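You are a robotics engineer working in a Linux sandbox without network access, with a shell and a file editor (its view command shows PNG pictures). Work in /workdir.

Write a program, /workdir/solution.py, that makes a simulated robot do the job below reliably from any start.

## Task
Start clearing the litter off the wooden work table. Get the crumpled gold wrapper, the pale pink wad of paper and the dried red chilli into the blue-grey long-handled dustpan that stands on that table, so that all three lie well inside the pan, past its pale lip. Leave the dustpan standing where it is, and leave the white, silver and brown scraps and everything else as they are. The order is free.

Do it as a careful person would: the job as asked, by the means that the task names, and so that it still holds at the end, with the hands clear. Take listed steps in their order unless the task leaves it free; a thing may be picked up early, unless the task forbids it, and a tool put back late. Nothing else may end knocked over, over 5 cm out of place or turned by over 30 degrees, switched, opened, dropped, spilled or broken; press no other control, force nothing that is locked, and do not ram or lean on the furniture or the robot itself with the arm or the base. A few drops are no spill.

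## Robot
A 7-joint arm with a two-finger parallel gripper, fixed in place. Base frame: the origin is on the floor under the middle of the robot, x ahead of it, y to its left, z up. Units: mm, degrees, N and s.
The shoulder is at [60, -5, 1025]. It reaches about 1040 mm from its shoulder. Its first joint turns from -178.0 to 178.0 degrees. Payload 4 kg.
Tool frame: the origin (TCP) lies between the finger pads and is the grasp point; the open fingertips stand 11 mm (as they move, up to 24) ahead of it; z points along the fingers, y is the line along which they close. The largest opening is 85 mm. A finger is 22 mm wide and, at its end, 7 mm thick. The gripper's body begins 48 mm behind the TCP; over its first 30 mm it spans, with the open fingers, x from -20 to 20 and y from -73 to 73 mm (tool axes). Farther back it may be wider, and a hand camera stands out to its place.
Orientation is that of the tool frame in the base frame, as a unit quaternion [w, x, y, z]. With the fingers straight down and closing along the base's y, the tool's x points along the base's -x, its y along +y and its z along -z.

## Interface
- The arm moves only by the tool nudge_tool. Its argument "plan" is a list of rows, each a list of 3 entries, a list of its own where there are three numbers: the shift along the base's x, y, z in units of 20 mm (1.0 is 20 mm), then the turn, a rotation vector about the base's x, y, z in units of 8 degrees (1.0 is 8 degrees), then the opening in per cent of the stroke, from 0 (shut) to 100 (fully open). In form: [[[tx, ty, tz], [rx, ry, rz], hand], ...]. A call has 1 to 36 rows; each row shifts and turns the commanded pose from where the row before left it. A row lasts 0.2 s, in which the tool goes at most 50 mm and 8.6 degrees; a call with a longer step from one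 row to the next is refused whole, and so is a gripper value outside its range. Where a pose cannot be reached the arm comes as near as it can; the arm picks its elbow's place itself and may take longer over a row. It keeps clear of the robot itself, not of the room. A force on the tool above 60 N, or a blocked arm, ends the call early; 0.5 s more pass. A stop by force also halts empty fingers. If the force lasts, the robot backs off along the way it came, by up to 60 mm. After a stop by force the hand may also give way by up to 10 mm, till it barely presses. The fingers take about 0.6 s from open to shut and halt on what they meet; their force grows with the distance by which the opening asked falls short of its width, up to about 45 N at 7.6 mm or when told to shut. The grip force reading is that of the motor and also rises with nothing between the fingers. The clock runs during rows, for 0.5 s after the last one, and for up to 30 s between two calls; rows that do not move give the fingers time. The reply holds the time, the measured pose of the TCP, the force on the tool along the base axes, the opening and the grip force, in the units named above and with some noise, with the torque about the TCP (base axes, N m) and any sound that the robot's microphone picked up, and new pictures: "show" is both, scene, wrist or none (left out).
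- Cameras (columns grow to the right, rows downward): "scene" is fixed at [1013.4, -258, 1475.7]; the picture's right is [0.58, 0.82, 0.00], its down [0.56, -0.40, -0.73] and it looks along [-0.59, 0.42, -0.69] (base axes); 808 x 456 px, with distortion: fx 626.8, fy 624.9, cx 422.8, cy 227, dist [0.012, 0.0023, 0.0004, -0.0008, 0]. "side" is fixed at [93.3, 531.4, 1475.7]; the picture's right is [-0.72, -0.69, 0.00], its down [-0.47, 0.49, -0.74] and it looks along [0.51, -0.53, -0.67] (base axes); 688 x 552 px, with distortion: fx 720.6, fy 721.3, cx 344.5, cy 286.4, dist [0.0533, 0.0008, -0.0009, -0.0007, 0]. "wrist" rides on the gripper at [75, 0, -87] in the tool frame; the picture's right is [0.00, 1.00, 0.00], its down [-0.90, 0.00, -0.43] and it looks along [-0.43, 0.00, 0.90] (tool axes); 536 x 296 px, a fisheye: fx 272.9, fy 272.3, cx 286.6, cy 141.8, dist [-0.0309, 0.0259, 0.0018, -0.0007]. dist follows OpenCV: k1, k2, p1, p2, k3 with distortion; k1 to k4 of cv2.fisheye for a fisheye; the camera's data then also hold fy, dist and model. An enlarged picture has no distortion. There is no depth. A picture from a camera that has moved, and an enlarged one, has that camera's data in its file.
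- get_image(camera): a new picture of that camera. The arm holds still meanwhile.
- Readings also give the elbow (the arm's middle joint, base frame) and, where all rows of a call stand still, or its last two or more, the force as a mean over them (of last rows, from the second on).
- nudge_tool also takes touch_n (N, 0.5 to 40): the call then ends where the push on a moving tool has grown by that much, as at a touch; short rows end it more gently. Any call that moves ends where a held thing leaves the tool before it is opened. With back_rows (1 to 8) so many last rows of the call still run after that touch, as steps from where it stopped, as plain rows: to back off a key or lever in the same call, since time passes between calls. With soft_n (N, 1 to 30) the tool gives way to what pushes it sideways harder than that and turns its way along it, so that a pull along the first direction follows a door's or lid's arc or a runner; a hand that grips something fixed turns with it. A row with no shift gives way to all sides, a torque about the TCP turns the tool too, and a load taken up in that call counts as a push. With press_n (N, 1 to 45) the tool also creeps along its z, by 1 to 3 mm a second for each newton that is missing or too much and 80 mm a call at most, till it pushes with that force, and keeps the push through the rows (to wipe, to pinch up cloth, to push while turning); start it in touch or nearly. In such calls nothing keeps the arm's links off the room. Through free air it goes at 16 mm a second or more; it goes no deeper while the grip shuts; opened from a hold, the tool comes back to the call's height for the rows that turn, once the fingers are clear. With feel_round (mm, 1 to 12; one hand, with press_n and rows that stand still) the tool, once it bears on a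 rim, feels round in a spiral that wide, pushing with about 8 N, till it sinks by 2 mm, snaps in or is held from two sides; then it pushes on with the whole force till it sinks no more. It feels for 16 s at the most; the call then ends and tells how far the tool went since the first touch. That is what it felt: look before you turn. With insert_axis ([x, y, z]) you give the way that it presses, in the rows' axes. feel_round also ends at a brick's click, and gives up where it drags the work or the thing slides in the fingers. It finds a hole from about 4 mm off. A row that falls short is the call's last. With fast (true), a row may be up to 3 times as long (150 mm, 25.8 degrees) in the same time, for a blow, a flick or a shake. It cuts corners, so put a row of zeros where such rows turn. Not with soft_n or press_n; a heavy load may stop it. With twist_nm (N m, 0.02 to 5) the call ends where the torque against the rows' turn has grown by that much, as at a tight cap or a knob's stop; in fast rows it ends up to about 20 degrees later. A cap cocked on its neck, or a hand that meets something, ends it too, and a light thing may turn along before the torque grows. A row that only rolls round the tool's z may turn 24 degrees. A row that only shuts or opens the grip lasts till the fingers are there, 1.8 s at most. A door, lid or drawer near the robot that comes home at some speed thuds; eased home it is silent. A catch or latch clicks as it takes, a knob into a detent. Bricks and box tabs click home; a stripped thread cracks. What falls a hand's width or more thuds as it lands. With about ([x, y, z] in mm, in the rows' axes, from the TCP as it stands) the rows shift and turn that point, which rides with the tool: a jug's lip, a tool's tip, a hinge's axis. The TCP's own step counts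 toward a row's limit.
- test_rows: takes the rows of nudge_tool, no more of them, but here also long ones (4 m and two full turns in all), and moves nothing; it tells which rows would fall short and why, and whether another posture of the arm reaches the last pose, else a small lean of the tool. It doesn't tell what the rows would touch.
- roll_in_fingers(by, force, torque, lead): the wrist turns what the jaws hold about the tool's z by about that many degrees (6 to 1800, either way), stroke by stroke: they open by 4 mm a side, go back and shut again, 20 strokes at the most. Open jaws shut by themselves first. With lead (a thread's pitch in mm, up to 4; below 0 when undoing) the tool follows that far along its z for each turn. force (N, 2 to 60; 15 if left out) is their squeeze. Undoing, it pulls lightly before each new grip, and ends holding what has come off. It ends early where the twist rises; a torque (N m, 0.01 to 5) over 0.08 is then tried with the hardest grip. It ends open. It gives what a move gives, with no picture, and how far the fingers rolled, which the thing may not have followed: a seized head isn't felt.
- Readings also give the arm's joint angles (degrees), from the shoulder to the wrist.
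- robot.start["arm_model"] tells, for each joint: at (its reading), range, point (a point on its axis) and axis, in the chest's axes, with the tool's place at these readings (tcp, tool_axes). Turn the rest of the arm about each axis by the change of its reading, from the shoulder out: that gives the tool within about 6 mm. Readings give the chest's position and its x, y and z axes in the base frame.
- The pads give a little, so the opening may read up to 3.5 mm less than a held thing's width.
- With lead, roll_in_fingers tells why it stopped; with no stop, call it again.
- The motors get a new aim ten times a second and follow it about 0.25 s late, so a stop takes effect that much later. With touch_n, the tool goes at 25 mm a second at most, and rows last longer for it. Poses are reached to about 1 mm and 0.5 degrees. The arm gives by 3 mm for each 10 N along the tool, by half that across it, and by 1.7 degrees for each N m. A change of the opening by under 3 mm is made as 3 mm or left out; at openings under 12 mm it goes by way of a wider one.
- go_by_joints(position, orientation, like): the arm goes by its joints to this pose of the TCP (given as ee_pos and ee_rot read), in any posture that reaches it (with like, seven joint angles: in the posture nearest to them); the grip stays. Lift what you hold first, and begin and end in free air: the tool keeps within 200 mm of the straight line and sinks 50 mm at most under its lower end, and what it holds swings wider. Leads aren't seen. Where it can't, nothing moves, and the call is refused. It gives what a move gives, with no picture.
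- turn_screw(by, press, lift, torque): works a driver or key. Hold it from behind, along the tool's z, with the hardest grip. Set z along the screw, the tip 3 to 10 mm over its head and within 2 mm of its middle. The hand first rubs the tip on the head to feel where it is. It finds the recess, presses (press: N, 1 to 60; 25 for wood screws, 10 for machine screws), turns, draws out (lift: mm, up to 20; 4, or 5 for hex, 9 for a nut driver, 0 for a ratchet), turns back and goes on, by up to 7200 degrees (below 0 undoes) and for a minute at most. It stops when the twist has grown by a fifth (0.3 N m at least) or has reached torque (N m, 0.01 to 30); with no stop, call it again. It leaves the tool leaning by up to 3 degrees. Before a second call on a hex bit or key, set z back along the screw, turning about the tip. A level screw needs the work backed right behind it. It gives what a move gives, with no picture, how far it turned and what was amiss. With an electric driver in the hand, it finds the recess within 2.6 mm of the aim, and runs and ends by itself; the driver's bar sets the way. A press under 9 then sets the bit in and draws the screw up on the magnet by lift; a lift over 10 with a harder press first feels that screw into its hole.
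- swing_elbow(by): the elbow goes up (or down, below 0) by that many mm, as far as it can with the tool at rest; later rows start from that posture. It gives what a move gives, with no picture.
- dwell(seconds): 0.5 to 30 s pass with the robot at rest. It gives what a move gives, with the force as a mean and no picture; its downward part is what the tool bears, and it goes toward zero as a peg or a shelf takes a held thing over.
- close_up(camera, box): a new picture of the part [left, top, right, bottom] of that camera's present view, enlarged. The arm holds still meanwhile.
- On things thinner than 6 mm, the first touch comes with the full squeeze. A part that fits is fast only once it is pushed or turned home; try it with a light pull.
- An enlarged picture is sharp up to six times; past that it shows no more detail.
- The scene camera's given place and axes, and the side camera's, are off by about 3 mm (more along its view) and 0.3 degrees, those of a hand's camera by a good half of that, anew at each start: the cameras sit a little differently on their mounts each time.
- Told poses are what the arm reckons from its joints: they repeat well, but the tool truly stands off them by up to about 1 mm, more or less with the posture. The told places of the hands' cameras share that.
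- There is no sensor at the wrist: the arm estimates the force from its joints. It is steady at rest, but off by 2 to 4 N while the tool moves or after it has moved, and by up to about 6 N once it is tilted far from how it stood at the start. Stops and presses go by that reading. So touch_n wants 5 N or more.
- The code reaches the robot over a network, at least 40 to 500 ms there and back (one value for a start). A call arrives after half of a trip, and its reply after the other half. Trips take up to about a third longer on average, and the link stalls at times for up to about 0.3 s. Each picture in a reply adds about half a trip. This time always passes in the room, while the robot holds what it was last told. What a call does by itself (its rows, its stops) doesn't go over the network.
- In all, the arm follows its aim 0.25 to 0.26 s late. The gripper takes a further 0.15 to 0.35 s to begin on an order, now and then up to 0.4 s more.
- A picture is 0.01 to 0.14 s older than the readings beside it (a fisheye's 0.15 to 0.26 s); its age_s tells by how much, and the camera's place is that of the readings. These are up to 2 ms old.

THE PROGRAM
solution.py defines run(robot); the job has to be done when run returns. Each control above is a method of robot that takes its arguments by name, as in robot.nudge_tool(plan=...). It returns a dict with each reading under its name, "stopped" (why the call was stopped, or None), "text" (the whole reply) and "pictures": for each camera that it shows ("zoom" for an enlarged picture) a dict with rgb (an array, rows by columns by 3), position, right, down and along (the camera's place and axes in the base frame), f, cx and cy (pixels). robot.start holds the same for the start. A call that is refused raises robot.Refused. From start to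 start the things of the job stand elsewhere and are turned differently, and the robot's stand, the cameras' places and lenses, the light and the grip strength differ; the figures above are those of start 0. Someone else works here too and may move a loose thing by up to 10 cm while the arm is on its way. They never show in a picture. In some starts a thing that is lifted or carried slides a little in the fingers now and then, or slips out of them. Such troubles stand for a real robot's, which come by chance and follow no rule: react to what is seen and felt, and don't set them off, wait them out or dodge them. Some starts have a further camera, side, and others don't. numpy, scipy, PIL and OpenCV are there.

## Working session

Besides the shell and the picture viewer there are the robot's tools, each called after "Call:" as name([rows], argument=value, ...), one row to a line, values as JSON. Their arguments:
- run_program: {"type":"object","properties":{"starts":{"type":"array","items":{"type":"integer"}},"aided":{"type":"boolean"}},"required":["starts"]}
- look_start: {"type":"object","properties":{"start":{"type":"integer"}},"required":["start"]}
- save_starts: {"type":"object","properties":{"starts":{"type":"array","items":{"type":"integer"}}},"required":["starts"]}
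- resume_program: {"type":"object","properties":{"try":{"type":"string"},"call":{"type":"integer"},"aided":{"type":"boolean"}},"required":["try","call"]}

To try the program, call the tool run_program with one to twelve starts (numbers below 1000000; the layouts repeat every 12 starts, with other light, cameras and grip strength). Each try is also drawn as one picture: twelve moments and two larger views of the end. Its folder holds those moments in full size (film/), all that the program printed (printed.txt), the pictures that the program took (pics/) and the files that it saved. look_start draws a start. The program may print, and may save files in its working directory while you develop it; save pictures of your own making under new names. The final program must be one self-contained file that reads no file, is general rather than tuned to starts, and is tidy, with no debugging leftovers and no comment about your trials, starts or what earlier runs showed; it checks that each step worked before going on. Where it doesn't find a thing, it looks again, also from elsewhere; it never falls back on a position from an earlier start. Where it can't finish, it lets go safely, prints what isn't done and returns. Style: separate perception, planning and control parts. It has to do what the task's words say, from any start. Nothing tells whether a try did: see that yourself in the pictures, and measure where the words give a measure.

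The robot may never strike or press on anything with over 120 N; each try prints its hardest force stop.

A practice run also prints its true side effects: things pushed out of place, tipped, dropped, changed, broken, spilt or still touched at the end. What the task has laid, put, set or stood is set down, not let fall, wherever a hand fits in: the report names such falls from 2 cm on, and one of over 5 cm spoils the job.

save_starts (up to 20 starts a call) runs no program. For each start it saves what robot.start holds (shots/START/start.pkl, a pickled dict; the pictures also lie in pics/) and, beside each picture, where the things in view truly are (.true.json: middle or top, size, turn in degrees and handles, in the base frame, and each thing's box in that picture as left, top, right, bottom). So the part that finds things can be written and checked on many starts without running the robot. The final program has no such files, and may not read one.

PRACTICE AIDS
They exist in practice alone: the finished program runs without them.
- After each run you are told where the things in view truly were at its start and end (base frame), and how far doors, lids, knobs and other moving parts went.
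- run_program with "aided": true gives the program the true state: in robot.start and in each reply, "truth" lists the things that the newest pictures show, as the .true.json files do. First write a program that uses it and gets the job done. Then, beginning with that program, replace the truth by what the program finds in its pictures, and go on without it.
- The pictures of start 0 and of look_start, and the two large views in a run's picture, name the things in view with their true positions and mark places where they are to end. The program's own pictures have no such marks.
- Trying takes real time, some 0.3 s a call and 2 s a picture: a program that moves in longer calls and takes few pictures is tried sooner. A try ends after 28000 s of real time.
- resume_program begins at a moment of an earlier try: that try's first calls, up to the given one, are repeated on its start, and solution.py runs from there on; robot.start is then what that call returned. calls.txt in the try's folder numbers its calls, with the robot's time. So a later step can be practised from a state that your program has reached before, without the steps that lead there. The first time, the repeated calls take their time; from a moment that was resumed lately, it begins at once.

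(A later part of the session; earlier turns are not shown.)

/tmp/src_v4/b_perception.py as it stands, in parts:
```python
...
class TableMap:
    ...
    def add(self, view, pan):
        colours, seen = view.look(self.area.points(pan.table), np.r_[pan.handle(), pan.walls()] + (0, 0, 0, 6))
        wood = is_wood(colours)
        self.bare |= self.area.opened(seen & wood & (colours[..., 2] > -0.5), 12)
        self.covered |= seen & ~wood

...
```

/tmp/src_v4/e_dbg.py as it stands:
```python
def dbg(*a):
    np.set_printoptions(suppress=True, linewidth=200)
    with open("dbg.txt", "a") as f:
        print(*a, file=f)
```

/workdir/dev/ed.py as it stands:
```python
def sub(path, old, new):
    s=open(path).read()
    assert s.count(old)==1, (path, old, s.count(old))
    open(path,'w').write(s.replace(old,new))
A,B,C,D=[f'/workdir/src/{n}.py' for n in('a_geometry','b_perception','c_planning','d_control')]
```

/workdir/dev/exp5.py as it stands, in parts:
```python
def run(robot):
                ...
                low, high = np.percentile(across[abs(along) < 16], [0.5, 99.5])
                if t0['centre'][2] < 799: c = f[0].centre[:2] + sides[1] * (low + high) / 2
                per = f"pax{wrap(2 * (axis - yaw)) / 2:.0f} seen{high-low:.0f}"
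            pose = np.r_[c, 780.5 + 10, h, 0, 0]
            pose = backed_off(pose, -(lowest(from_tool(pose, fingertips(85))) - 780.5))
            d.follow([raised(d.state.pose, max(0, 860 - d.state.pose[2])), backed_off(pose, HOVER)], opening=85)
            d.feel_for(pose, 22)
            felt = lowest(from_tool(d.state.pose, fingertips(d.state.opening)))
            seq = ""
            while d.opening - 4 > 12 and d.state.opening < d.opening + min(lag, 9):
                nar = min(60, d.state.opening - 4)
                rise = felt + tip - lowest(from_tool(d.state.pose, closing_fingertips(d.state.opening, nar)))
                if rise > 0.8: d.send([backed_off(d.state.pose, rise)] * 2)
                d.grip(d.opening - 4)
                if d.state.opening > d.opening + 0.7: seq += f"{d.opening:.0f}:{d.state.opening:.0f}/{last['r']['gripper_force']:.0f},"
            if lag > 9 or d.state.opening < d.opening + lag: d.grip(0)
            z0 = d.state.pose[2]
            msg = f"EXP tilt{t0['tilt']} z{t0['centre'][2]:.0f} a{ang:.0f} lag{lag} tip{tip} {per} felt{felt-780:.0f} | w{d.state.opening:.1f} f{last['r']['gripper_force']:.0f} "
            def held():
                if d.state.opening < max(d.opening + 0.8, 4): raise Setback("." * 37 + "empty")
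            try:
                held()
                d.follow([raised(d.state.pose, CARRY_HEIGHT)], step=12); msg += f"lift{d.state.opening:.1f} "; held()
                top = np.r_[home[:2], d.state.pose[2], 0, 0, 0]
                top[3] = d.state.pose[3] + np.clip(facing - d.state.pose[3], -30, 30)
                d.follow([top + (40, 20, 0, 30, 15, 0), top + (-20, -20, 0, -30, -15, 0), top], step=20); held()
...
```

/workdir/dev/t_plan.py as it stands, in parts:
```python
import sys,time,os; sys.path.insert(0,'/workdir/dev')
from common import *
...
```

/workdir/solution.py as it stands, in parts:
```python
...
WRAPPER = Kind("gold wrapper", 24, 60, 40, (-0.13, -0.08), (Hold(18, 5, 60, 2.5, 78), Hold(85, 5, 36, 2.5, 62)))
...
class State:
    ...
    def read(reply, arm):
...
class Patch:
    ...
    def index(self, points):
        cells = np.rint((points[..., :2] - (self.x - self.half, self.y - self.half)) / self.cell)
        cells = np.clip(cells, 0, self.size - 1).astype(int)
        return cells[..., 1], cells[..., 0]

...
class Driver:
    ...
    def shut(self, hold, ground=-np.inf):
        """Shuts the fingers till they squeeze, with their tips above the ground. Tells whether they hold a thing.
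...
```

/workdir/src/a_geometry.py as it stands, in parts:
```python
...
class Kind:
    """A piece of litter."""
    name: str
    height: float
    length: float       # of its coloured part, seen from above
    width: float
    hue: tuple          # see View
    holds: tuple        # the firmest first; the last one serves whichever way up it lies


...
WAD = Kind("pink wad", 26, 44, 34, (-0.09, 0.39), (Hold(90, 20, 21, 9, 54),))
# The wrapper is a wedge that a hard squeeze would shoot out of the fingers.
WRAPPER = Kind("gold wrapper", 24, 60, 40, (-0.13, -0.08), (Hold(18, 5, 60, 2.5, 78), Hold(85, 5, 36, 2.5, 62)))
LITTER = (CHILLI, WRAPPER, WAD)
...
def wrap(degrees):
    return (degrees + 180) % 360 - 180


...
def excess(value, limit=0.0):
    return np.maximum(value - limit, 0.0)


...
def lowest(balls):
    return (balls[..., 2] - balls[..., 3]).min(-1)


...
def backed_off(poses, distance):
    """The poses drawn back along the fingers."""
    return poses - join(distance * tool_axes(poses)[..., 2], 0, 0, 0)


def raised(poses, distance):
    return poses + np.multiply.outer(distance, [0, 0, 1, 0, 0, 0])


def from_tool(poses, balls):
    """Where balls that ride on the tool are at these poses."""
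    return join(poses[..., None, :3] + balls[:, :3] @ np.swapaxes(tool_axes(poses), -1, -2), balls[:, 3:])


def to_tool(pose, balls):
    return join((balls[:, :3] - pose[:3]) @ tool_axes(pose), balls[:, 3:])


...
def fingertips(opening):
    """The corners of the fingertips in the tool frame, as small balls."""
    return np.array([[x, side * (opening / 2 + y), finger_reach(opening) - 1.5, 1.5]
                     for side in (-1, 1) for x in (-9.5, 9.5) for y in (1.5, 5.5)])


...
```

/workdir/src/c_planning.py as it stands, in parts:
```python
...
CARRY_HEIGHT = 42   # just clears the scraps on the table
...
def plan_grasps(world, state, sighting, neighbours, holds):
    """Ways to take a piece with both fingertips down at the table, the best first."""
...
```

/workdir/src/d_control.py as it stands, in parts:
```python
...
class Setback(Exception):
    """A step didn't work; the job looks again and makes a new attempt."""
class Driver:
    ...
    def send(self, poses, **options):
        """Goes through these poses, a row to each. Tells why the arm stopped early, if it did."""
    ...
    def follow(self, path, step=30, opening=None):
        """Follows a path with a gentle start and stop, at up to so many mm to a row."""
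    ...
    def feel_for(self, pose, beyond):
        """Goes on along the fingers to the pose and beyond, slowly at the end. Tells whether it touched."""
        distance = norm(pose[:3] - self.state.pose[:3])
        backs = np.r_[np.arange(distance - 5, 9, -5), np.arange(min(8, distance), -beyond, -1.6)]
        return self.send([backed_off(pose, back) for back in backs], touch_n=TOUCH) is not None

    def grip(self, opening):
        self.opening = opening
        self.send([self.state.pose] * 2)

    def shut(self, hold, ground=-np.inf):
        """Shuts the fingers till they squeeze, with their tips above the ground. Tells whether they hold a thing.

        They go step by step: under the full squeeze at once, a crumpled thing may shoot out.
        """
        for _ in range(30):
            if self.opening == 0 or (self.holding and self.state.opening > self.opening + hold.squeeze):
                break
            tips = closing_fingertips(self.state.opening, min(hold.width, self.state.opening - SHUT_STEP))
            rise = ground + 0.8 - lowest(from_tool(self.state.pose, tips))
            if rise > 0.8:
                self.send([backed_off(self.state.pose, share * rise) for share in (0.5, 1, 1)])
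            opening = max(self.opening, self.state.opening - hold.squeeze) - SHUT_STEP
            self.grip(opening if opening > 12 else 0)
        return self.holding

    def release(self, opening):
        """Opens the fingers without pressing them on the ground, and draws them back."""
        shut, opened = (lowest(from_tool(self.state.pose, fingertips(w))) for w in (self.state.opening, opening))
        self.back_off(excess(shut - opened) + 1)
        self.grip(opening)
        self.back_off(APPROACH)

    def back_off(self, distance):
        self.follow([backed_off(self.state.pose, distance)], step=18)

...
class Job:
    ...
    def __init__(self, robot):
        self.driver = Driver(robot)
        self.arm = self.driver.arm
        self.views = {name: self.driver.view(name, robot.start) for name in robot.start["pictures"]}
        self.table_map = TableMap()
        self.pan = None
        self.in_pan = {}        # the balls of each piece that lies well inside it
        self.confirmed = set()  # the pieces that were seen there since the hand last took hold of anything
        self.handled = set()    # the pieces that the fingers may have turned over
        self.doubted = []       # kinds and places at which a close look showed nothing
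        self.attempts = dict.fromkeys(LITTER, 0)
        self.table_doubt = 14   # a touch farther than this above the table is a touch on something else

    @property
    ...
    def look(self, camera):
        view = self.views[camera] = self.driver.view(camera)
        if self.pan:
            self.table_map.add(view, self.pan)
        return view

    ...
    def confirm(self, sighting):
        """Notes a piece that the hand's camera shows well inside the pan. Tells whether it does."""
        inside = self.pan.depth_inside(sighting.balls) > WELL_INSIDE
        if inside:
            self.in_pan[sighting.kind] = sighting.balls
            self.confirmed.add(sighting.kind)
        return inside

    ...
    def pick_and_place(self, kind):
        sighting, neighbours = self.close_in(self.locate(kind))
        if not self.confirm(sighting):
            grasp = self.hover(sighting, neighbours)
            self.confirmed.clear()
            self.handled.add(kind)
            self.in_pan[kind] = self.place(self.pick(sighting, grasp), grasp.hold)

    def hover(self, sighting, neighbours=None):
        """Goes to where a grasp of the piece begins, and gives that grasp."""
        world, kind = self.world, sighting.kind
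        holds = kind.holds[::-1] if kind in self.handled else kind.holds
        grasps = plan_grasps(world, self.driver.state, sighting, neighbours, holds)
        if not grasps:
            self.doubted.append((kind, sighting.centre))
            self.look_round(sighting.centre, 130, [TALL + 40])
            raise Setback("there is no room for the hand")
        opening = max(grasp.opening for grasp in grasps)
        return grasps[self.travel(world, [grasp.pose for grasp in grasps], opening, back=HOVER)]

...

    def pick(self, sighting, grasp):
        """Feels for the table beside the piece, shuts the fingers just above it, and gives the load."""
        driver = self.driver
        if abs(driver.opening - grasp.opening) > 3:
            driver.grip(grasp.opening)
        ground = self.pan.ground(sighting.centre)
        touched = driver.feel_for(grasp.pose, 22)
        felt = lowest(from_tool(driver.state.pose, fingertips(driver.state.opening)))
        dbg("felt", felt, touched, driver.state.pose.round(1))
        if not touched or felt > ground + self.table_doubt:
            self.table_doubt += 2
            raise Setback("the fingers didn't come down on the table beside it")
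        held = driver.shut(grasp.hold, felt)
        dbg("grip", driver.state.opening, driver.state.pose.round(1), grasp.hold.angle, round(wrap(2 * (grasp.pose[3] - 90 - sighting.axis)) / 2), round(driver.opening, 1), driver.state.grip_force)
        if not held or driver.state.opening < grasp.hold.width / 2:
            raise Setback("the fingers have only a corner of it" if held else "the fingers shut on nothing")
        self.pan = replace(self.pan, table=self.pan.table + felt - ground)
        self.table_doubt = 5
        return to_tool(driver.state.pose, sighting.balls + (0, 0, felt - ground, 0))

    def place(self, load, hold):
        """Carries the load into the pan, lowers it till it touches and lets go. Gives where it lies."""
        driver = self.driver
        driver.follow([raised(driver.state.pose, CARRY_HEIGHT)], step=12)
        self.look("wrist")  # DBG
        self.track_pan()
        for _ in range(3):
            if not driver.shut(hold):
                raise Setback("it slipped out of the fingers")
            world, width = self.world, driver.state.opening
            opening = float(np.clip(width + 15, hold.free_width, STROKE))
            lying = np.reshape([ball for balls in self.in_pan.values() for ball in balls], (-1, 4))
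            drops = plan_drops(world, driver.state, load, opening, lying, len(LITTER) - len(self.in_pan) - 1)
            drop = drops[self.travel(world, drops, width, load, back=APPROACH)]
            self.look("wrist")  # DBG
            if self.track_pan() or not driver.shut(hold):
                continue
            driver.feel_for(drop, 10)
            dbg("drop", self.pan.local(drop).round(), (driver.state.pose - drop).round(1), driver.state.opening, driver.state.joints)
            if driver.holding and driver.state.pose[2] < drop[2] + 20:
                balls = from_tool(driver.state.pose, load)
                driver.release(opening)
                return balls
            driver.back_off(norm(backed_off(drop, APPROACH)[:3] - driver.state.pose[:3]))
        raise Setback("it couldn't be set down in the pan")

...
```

```bash
cd /workdir; python3 - <<'E'
s=open('dev/exp5.py').read()
i=s.index('            seq = ""'); j=s.index('            z0 = d.state.pose[2]')
s=s[:i]+'''            seq = ""; hold = WRAPPER.holds[lag]
            d.shut(hold, felt)
'''+s[j:]
s=s.replace('if d.state.opening < max(d.opening + 0.8, 4): raise','if not d.shut(hold): raise').replace("f{last['r']['gripper_force']:.0f} \"","c{d.opening:.0f} f{last['r']['gripper_force']:.0f} \"")
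open('dev/exp7.py','w').write(s)
open('/tmp/cfg7.py','w').write('''
HOME=(0,-250)
N=24
SEED=3
def TRIAL(rng,n,t):
    k = 1 if t['tilt']>15 or n%3 else 0
    return WRAPPER.holds[k].angle+rng.uniform(-7,7), k, 0.8, False
''')
E
cat src/*.py /tmp/cfg7.py dev/exp7.py > solution.py
```

```text
(no output)
```

Call:
run_program(starts=[11,23,35,47], aided=true)

```text
start 11: the program ran to its end; ended at 1188 s after 517 calls; force stops 0; side effects: scrap on the floor; scrap was dropped, not set down; toffee wrapper was let fall 75 cm into its place; picture: runs/023_start11/film.png
truly, at the start (base frame, mm): paper wad middle [819.0, 109.0, 793.0], turned 126.0 degrees; blue dustpan top [636.0, 325.0, 783.0], turned -45.0 degrees; toffee wrapper middle [319.0, 291.0, 791.0], turned 19.0 degrees; dried chilli middle [316.0, 159.0, 786.0], turned 92.0 degrees; paper wad middle [368.0, 495.0, 796.0], turned 10.0 degrees; grey bin lid button middle [538.0, 616.0, 1079.0], slid to -0.0 (shut 0.0, open 4.0); foil shred middle [495.0, 453.0, 783.0], turned -68.0 degrees
truly, at the end (base frame, mm): paper wad middle [819.0, 109.0, 793.0], turned 126.0 degrees; blue dustpan top [636.0, 325.0, 783.0], turned -45.0 degrees; toffee wrapper middle [218.0, -91.0, 51.0], turned 119.0 degrees; dried chilli middle [316.0, 159.0, 786.0], turned 92.0 degrees; left work table drawer middle [505.0, 211.0, 662.0], slid to 0.0 (shut 0.0, open 330.0); blue dustpan middle [669.0, 358.0, 1223.0], turned -45.0 degrees; seed husk middle [799.0, 191.0, 783.0], turned 73.0 degrees; paper scrap middle [788.0, 53.0, 781.0], its own corners [[814.0, 44.0, 780.0], [802.0, 66.0, 783.0], [768.0, 80.0, 786.0], [776.0, 26.0, 780.0]], 100% lying open; paper wad middle [368.0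, 495.0, 796.0], turned 10.0 degrees
truly, parts that move: grey bin lid button slides from 0 (shut) to 4 (open) mm: -0 at the start, -0 to -0 on the way, -0 at the end; left work table drawer slides from 0 (shut) to 330 (open) mm: 0 at the start, 0 to 0 on the way, 0 at the end; bristles turns from -50 (shut) to 50 (open) degrees: -0.9 at the start, -0.9 to -0.9 on the way, -0.9 at the end; bristles turns from -50 (shut) to 50 (open) degrees: 0 at the start, 0 to 0 on the way, 0 at the end; bristles turns from -50 (shut) to 50 (open) degrees: -0.9 at the start, -0.9 to -0.9 on the way, -0.9 at the end; bristles turns from -50 (shut) to 50 (open) degrees: -0.9 at the start, -0.9 to -0.9 on the way, -0.9 at the end; bristles turns from -50 (shut) to 50 (open) degrees: 0 at the start, 0 to 0 on the way, 0 at the end

start 23: the program ran to its end; ended at 1177 s after 554 calls; force stops 0; side effects: none; picture: runs/023_start23/film.png
truly, at the start (base frame, mm): paper wad middle [819.0, 109.0, 793.0], turned 126.0 degrees; blue dustpan top [636.0, 325.0, 783.0], turned -45.0 degrees; toffee wrapper middle [319.0, 291.0, 791.0], turned 19.0 degrees; dried chilli middle [316.0, 159.0, 786.0], turned 93.0 degrees; paper wad middle [368.0, 495.0, 796.0], turned 10.0 degrees; grey bin lid button middle [538.0, 616.0, 1079.0], slid to -0.0 (shut 0.0, open 4.0); foil shred middle [495.0, 453.0, 783.0], turned -68.0 degrees; blue dustpan middle [669.0, 358.0, 1223.0], turned -45.0 degrees
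truly, at the end (base frame, mm): paper wad middle [819.0, 109.0, 793.0], turned 126.0 degrees; blue dustpan top [636.0, 325.0, 783.0], turned -45.0 degrees; toffee wrapper middle [454.0, 149.0, 791.0], turned 10.0 degrees; dried chilli middle [316.0, 159.0, 786.0], turned 93.0 degrees; foil shred middle [495.0, 453.0, 783.0], turned -68.0 degrees; blue dustpan middle [669.0, 358.0, 1223.0], turned -45.0 degrees; seed husk middle [799.0, 191.0, 783.0], turned 73.0 degrees; paper scrap middle [788.0, 53.0, 781.0], its own corners [[814.0, 44.0, 780.0], [802.0, 66.0, 783.0], [768.0, 80.0, 786.0], [776.0, 26.0, 780.0]], 100% lying open; paper wad middle [368.0, 495.0, 796.0], turned 10.0 degrees
truly, parts that move: grey bin lid button slides from 0 (shut) to 4 (open) mm: -0 at the start, -0 to -0 on the way, -0 at the end; grey bin lid turns from 0 (shut) to 92 (open) degrees: 0.8 at the start, 0.8 to 0.8 on the way, 0.8 at the end; bristles turns from -50 (shut) to 50 (open) degrees: -0.9 at the start, -0.9 to 0 on the way, -0.9 at the end; bristles turns from -50 (shut) to 50 (open) degrees: 0 at the start, 0 to 0 on the way, 0 at the end; bristles turns from -50 (shut) to 50 (open) degrees: -0.9 at the start, -0.9 to -0.9 on the way, -0.9 at the end

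start 35: the program ran to its end; ended at 1248 s after 574 calls; force stops 0; side effects: none; picture: runs/023_start35/film.png
truly, at the start (base frame, mm): paper wad middle [819.0, 109.0, 793.0], turned 126.0 degrees; blue dustpan top [636.0, 325.0, 783.0], turned -45.0 degrees; toffee wrapper middle [319.0, 291.0, 791.0], turned 19.0 degrees; dried chilli middle [316.0, 159.0, 786.0], turned 92.0 degrees; paper scrap middle [788.0, 53.0, 781.0], its own corners [[814.0, 44.0, 780.0], [802.0, 66.0, 783.0], [768.0, 80.0, 786.0], [776.0, 26.0, 780.0]], 100% lying open; left work table drawer middle [505.0, 211.0, 662.0], slid to 0.0 (shut 0.0, open 330.0); seed husk middle [799.0, 191.0, 783.0], turned 73.0 degrees; seed husk middle [891.0, -71.0, 783.0], turned -21.0 degrees
truly, at the end (base frame, mm): paper wad middle [819.0, 109.0, 793.0], turned 126.0 degrees; blue dustpan top [636.0, 325.0, 783.0], turned -45.0 degrees; toffee wrapper middle [457.0, 148.0, 791.0], turned 13.0 degrees; dried chilli middle [316.0, 159.0, 786.0], turned 92.0 degrees; foil shred middle [495.0, 453.0, 783.0], turned -68.0 degrees; blue dustpan middle [669.0, 358.0, 1223.0], turned -45.0 degrees; seed husk middle [799.0, 191.0, 783.0], turned 73.0 degrees; paper scrap middle [788.0, 53.0, 781.0], its own corners [[814.0, 44.0, 780.0], [802.0, 66.0, 783.0], [768.0, 80.0, 786.0], [776.0, 26.0, 780.0]], 100% lying open; paper wad middle [368.0, 495.0, 796.0], turned 10.0 degrees
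truly, parts that move: left work table drawer slides from 0 (shut) to 330 (open) mm: 0 at the start, 0 to 0 on the way, 0 at the end; grey bin lid button slides from 0 (shut) to 4 (open) mm: -0 at the start, -0 to -0 on the way, -0 at the end; bristles turns from -50 (shut) to 50 (open) degrees: -0.9 at the start, -0.9 to -0.9 on the way, -0.9 at the end; bristles turns from -50 (shut) to 50 (open) degrees: 0 at the start, 0 to 0 on the way, 0 at the end; bristles turns from -50 (shut) to 50 (open) degrees: -0.9 at the start, -0.9 to 0 on the way, -0.9 at the end

start 47: the program ran to its end; ended at 1181 s after 555 calls; force stops 0; side effects: none; picture: runs/023_start47/film.png
truly, at the start (base frame, mm): paper wad middle [819.0, 109.0, 793.0], turned 126.0 degrees; blue dustpan top [636.0, 325.0, 783.0], turned -45.0 degrees; toffee wrapper middle [319.0, 291.0, 791.0], turned 19.0 degrees; dried chilli middle [316.0, 159.0, 786.0], turned 92.0 degrees
truly, at the end (base frame, mm): paper wad middle [819.0, 109.0, 793.0], turned 126.0 degrees; blue dustpan top [636.0, 325.0, 783.0], turned -45.0 degrees; toffee wrapper middle [453.0, 155.0, 791.0], turned 11.0 degrees; dried chilli middle [316.0, 159.0, 786.0], turned 92.0 degrees; foil shred middle [495.0, 453.0, 783.0], turned -68.0 degrees; blue dustpan middle [669.0, 358.0, 1223.0], turned -45.0 degrees; seed husk middle [799.0, 191.0, 783.0], turned 73.0 degrees; paper scrap middle [788.0, 53.0, 781.0], its own corners [[814.0, 44.0, 780.0], [802.0, 66.0, 783.0], [768.0, 80.0, 786.0], [776.0, 26.0, 780.0]], 100% lying open; paper wad middle [368.0, 495.0, 796.0], turned 10.0 degrees
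truly, parts that move: grey bin lid button slides from 0 (shut) to 4 (open) mm: -0 at the start, -0 to -0 on the way, -0 at the end; bristles turns from -50 (shut) to 50 (open) degrees: -0.9 at the start, -0.9 to 0 on the way, -0.9 at the end; bristles turns from -50 (shut) to 50 (open) degrees: -0.9 at the start, -0.9 to -0.9 on the way, -0.9 at the end; bristles turns from -50 (shut) to 50 (open) degrees: 0 at the start, 0 to 0 on the way, 0 at the end
```

```bash
cd /workdir; cat runs/023_start*/dbg.txt | grep EXP > /tmp/x.txt; wc -l /tmp/x.txt; grep -c "lag0.*OK" /tmp/x.txt; grep -c "lag1.*OK" /tmp/x.txt; grep -v OK /tmp/x.txt; grep "lag1.*OK" /tmp/x.txt | awk '{print $4,$7,$11,$12,$13,$14,$15}' | sort -V | paste - - - | column -t
```

```text
96 /tmp/x.txt
30
54
EXP tilt5 z791 a91 lag1 tip0.8 pax8 seen34 felt0 | w40.0 c37 f18 LOST row 5: the held th flew7 
EXP tilt5 z791 a82 lag1 tip0.8 pax9 seen34 felt0 | w40.0 c37 f19 lift40.0 LOST row 5: the held th flew35 
EXP tilt5 z791 a89 lag1 tip0.8 pax9 seen34 felt0 | w40.8 c37 f18 LOST row 4: the held th flew12 
EXP tilt5 z791 a89 lag1 tip0.8 pax12 seen33 felt1 | w39.1 c33 f20 lift39.1 LOST row 9: the held th flew28 
EXP tilt5 z791 a83 lag1 tip0.8 pax14 seen36 felt1 | w36.4 c33 f18 lift36.4 LOST row 13: the held t flew118 
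EXP tilt5 z791 a19 lag0 tip0.8 pax13 seen57 felt0 | w60.4 c57 f18 lift60.4 carry60.4 LOST row 4: the held th flew7 
EXP tilt5 z791 a85 lag1 tip0.8 pax14 seen37 felt0 | w36.8 c33 f18 lift36.8 LOST row 11: the held t flew343 
EXP gone
EXP tilt5 z791 a79 lag1 tip0.8 pax10 seen40 felt0 | w38.9 c33 f18 LOST row 5: the held th flew5 
EXP tilt5 z791 a82 lag1 tip0.8 pax8 seen35 felt-0 | w39.1 c33 f19 LOST row 3: the held th flew5 
EXP tilt5 z791 a82 lag1 tip0.8 pax9 seen37 felt-0 | w38.9 c33 f18 LOST row 4: the held th flew6 
EXP tilt5 z791 a14 lag0 tip0.8 pax10 seen55 felt-0 | w60.0 c57 f18 lift60.0 carry60.0 LOST row 2: the held th flew7 bash: column: command not found
```

```bash
cd /workdir; cat > /tmp/e.py <<'E'
import sys; sys.path.insert(0,'/workdir/dev')
from ed import *
sub(A,"# the firmest first; the last one serves whichever way up it lies","# in the order in which they are tried")
sub(A,"# The wrapper is a wedge that a hard squeeze would shoot out of the fingers.","# The wrapper is a wedge, so it is squeezed gently: end to end, or across where it lies upside down.")
sub(D,'''        self.handled = set()    # the pieces that the fingers may have turned over
''','')
sub(D,'''        self.attempts = dict.fromkeys(LITTER, 0)
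''','''        self.attempts = dict.fromkeys(LITTER, 0)
        self.holds = {kind: kind.holds for kind in LITTER}
''')
sub(D,'''        if not self.confirm(sighting):
            grasp = self.hover(sighting, neighbours)
            self.confirmed.clear()
            self.handled.add(kind)
            self.in_pan[kind] = self.place(self.pick(sighting, grasp), grasp.hold)''','''        if self.confirm(sighting):
            return
        grasp = self.hover(sighting, neighbours)
        self.confirmed.clear()
        ground = self.descend(sighting, grasp)
        try:
            load = self.pick(sighting, grasp.hold, ground)
        except Setback:
            self.holds[kind] = tuple(sorted(self.holds[kind], key=lambda hold: hold is grasp.hold))
            raise
        self.in_pan[kind] = self.place(load, grasp.hold)''')
sub(D,'''        holds = kind.holds[::-1] if kind in self.handled else kind.holds
        grasps = plan_grasps(world, self.driver.state, sighting, neighbours, holds)''','''        grasps = plan_grasps(world, self.driver.state, sighting, neighbours, self.holds[kind])''')
s=open(D).read(); i=s.index('    def pick(self'); j=s.index('        self.look("wrist")  # DBG')
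s=s[:i]+'''    def descend(self, sighting, grasp):
        """Feels for the ground beside the piece with the open fingers, and gives its height."""
        driver = self.driver
        if abs(driver.opening - grasp.opening) > 3:
            driver.grip(grasp.opening)
        touched = driver.feel_for(grasp.pose, 22)
        felt = lowest(from_tool(driver.state.pose, fingertips(driver.state.opening)))
        dbg("felt", felt, touched, driver.state.pose.round(1))
        if not touched or felt > self.pan.ground(sighting.centre) + self.table_doubt:
            self.table_doubt += 2
            raise Setback("the fingers didn't come down on the table beside it")
        return felt

    def pick(self, sighting, hold, ground):
        """Shuts the fingers just above the ground and lifts the piece. Gives it as a load in the tool frame."""
        driver = self.driver
        held = driver.shut(hold, ground)
        dbg("grip", driver.state.opening, driver.state.pose.round(1), hold.angle, round(wrap(2 * (driver.state.pose[3] - 90 - sighting.axis)) / 2), round(driver.opening, 1), driver.state.grip_force)
        if not held or driver.state.opening < hold.width / 2:
            raise Setback("the fingers have only a corner of it" if held else "the fingers shut on nothing")
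        higher = ground - self.pan.ground(sighting.centre)
        self.pan = replace(self.pan, table=self.pan.table + higher)
        self.table_doubt = 5
        load = to_tool(driver.state.pose, sighting.balls + (0, 0, higher, 0))
        driver.follow([raised(driver.state.pose, CARRY_HEIGHT)], step=12)
        if not driver.shut(hold):
            raise Setback("it slipped out of the fingers")
        return load

    def place(self, load, hold):
        """Carries the load into the pan, lowers it till it touches and lets go. Gives where it lies."""
        driver = self.driver
'''+s[j:]
open(D,'w').write(s)
sub(D,'''        self.back_off(excess(shut - opened) + 1)
        self.grip(opening)''','''        self.ease_back(excess(shut - opened) + 1)
        self.grip(opening)''')
sub(D,'''                self.send([backed_off(self.state.pose, share * rise) for share in (0.5, 1, 1)])
''','''                self.ease_back(rise)
''')
sub(D,'''    def back_off(self, distance):''','''    def ease_back(self, distance):
        """Draws back a little, whether or not a thing stays between the fingers."""
        self.send([backed_off(self.state.pose, share * distance) for share in (0.5, 1, 1)])

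    def back_off(self, distance):''')
E
python3 /tmp/e.py; sh dev/build.sh; sed -n '/def place/,/def let_go/p' src/d_control.py
```

```text
    def place(self, load, hold):
        """Carries the load into the pan, lowers it till it touches and lets go. Gives where it lies."""
        driver = self.driver
        self.look("wrist")  # DBG
        self.track_pan()
        for _ in range(3):
            if not driver.shut(hold):
                raise Setback("it slipped out of the fingers")
            world, width = self.world, driver.state.opening
            opening = float(np.clip(width + 15, hold.free_width, STROKE))
            lying = np.reshape([ball for balls in self.in_pan.values() for ball in balls], (-1, 4))
            drops = plan_drops(world, driver.state, load, opening, lying, len(LITTER) - len(self.in_pan) - 1)
            drop = drops[self.travel(world, drops, width, load, back=APPROACH)]
            self.look("wrist")  # DBG
            if self.track_pan() or not driver.shut(hold):
                continue
            driver.feel_for(drop, 10)
            dbg("drop", self.pan.local(drop).round(), (driver.state.pose - drop).round(1), driver.state.opening, driver.state.joints)
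            if driver.holding and driver.state.pose[2] < drop[2] + 20:
                balls = from_tool(driver.state.pose, load)
                driver.release(opening)
                return balls
            driver.back_off(norm(backed_off(drop, APPROACH)[:3] - driver.state.pose[:3]))
        raise Setback("it couldn't be set down in the pan")

    def let_go(self):
```

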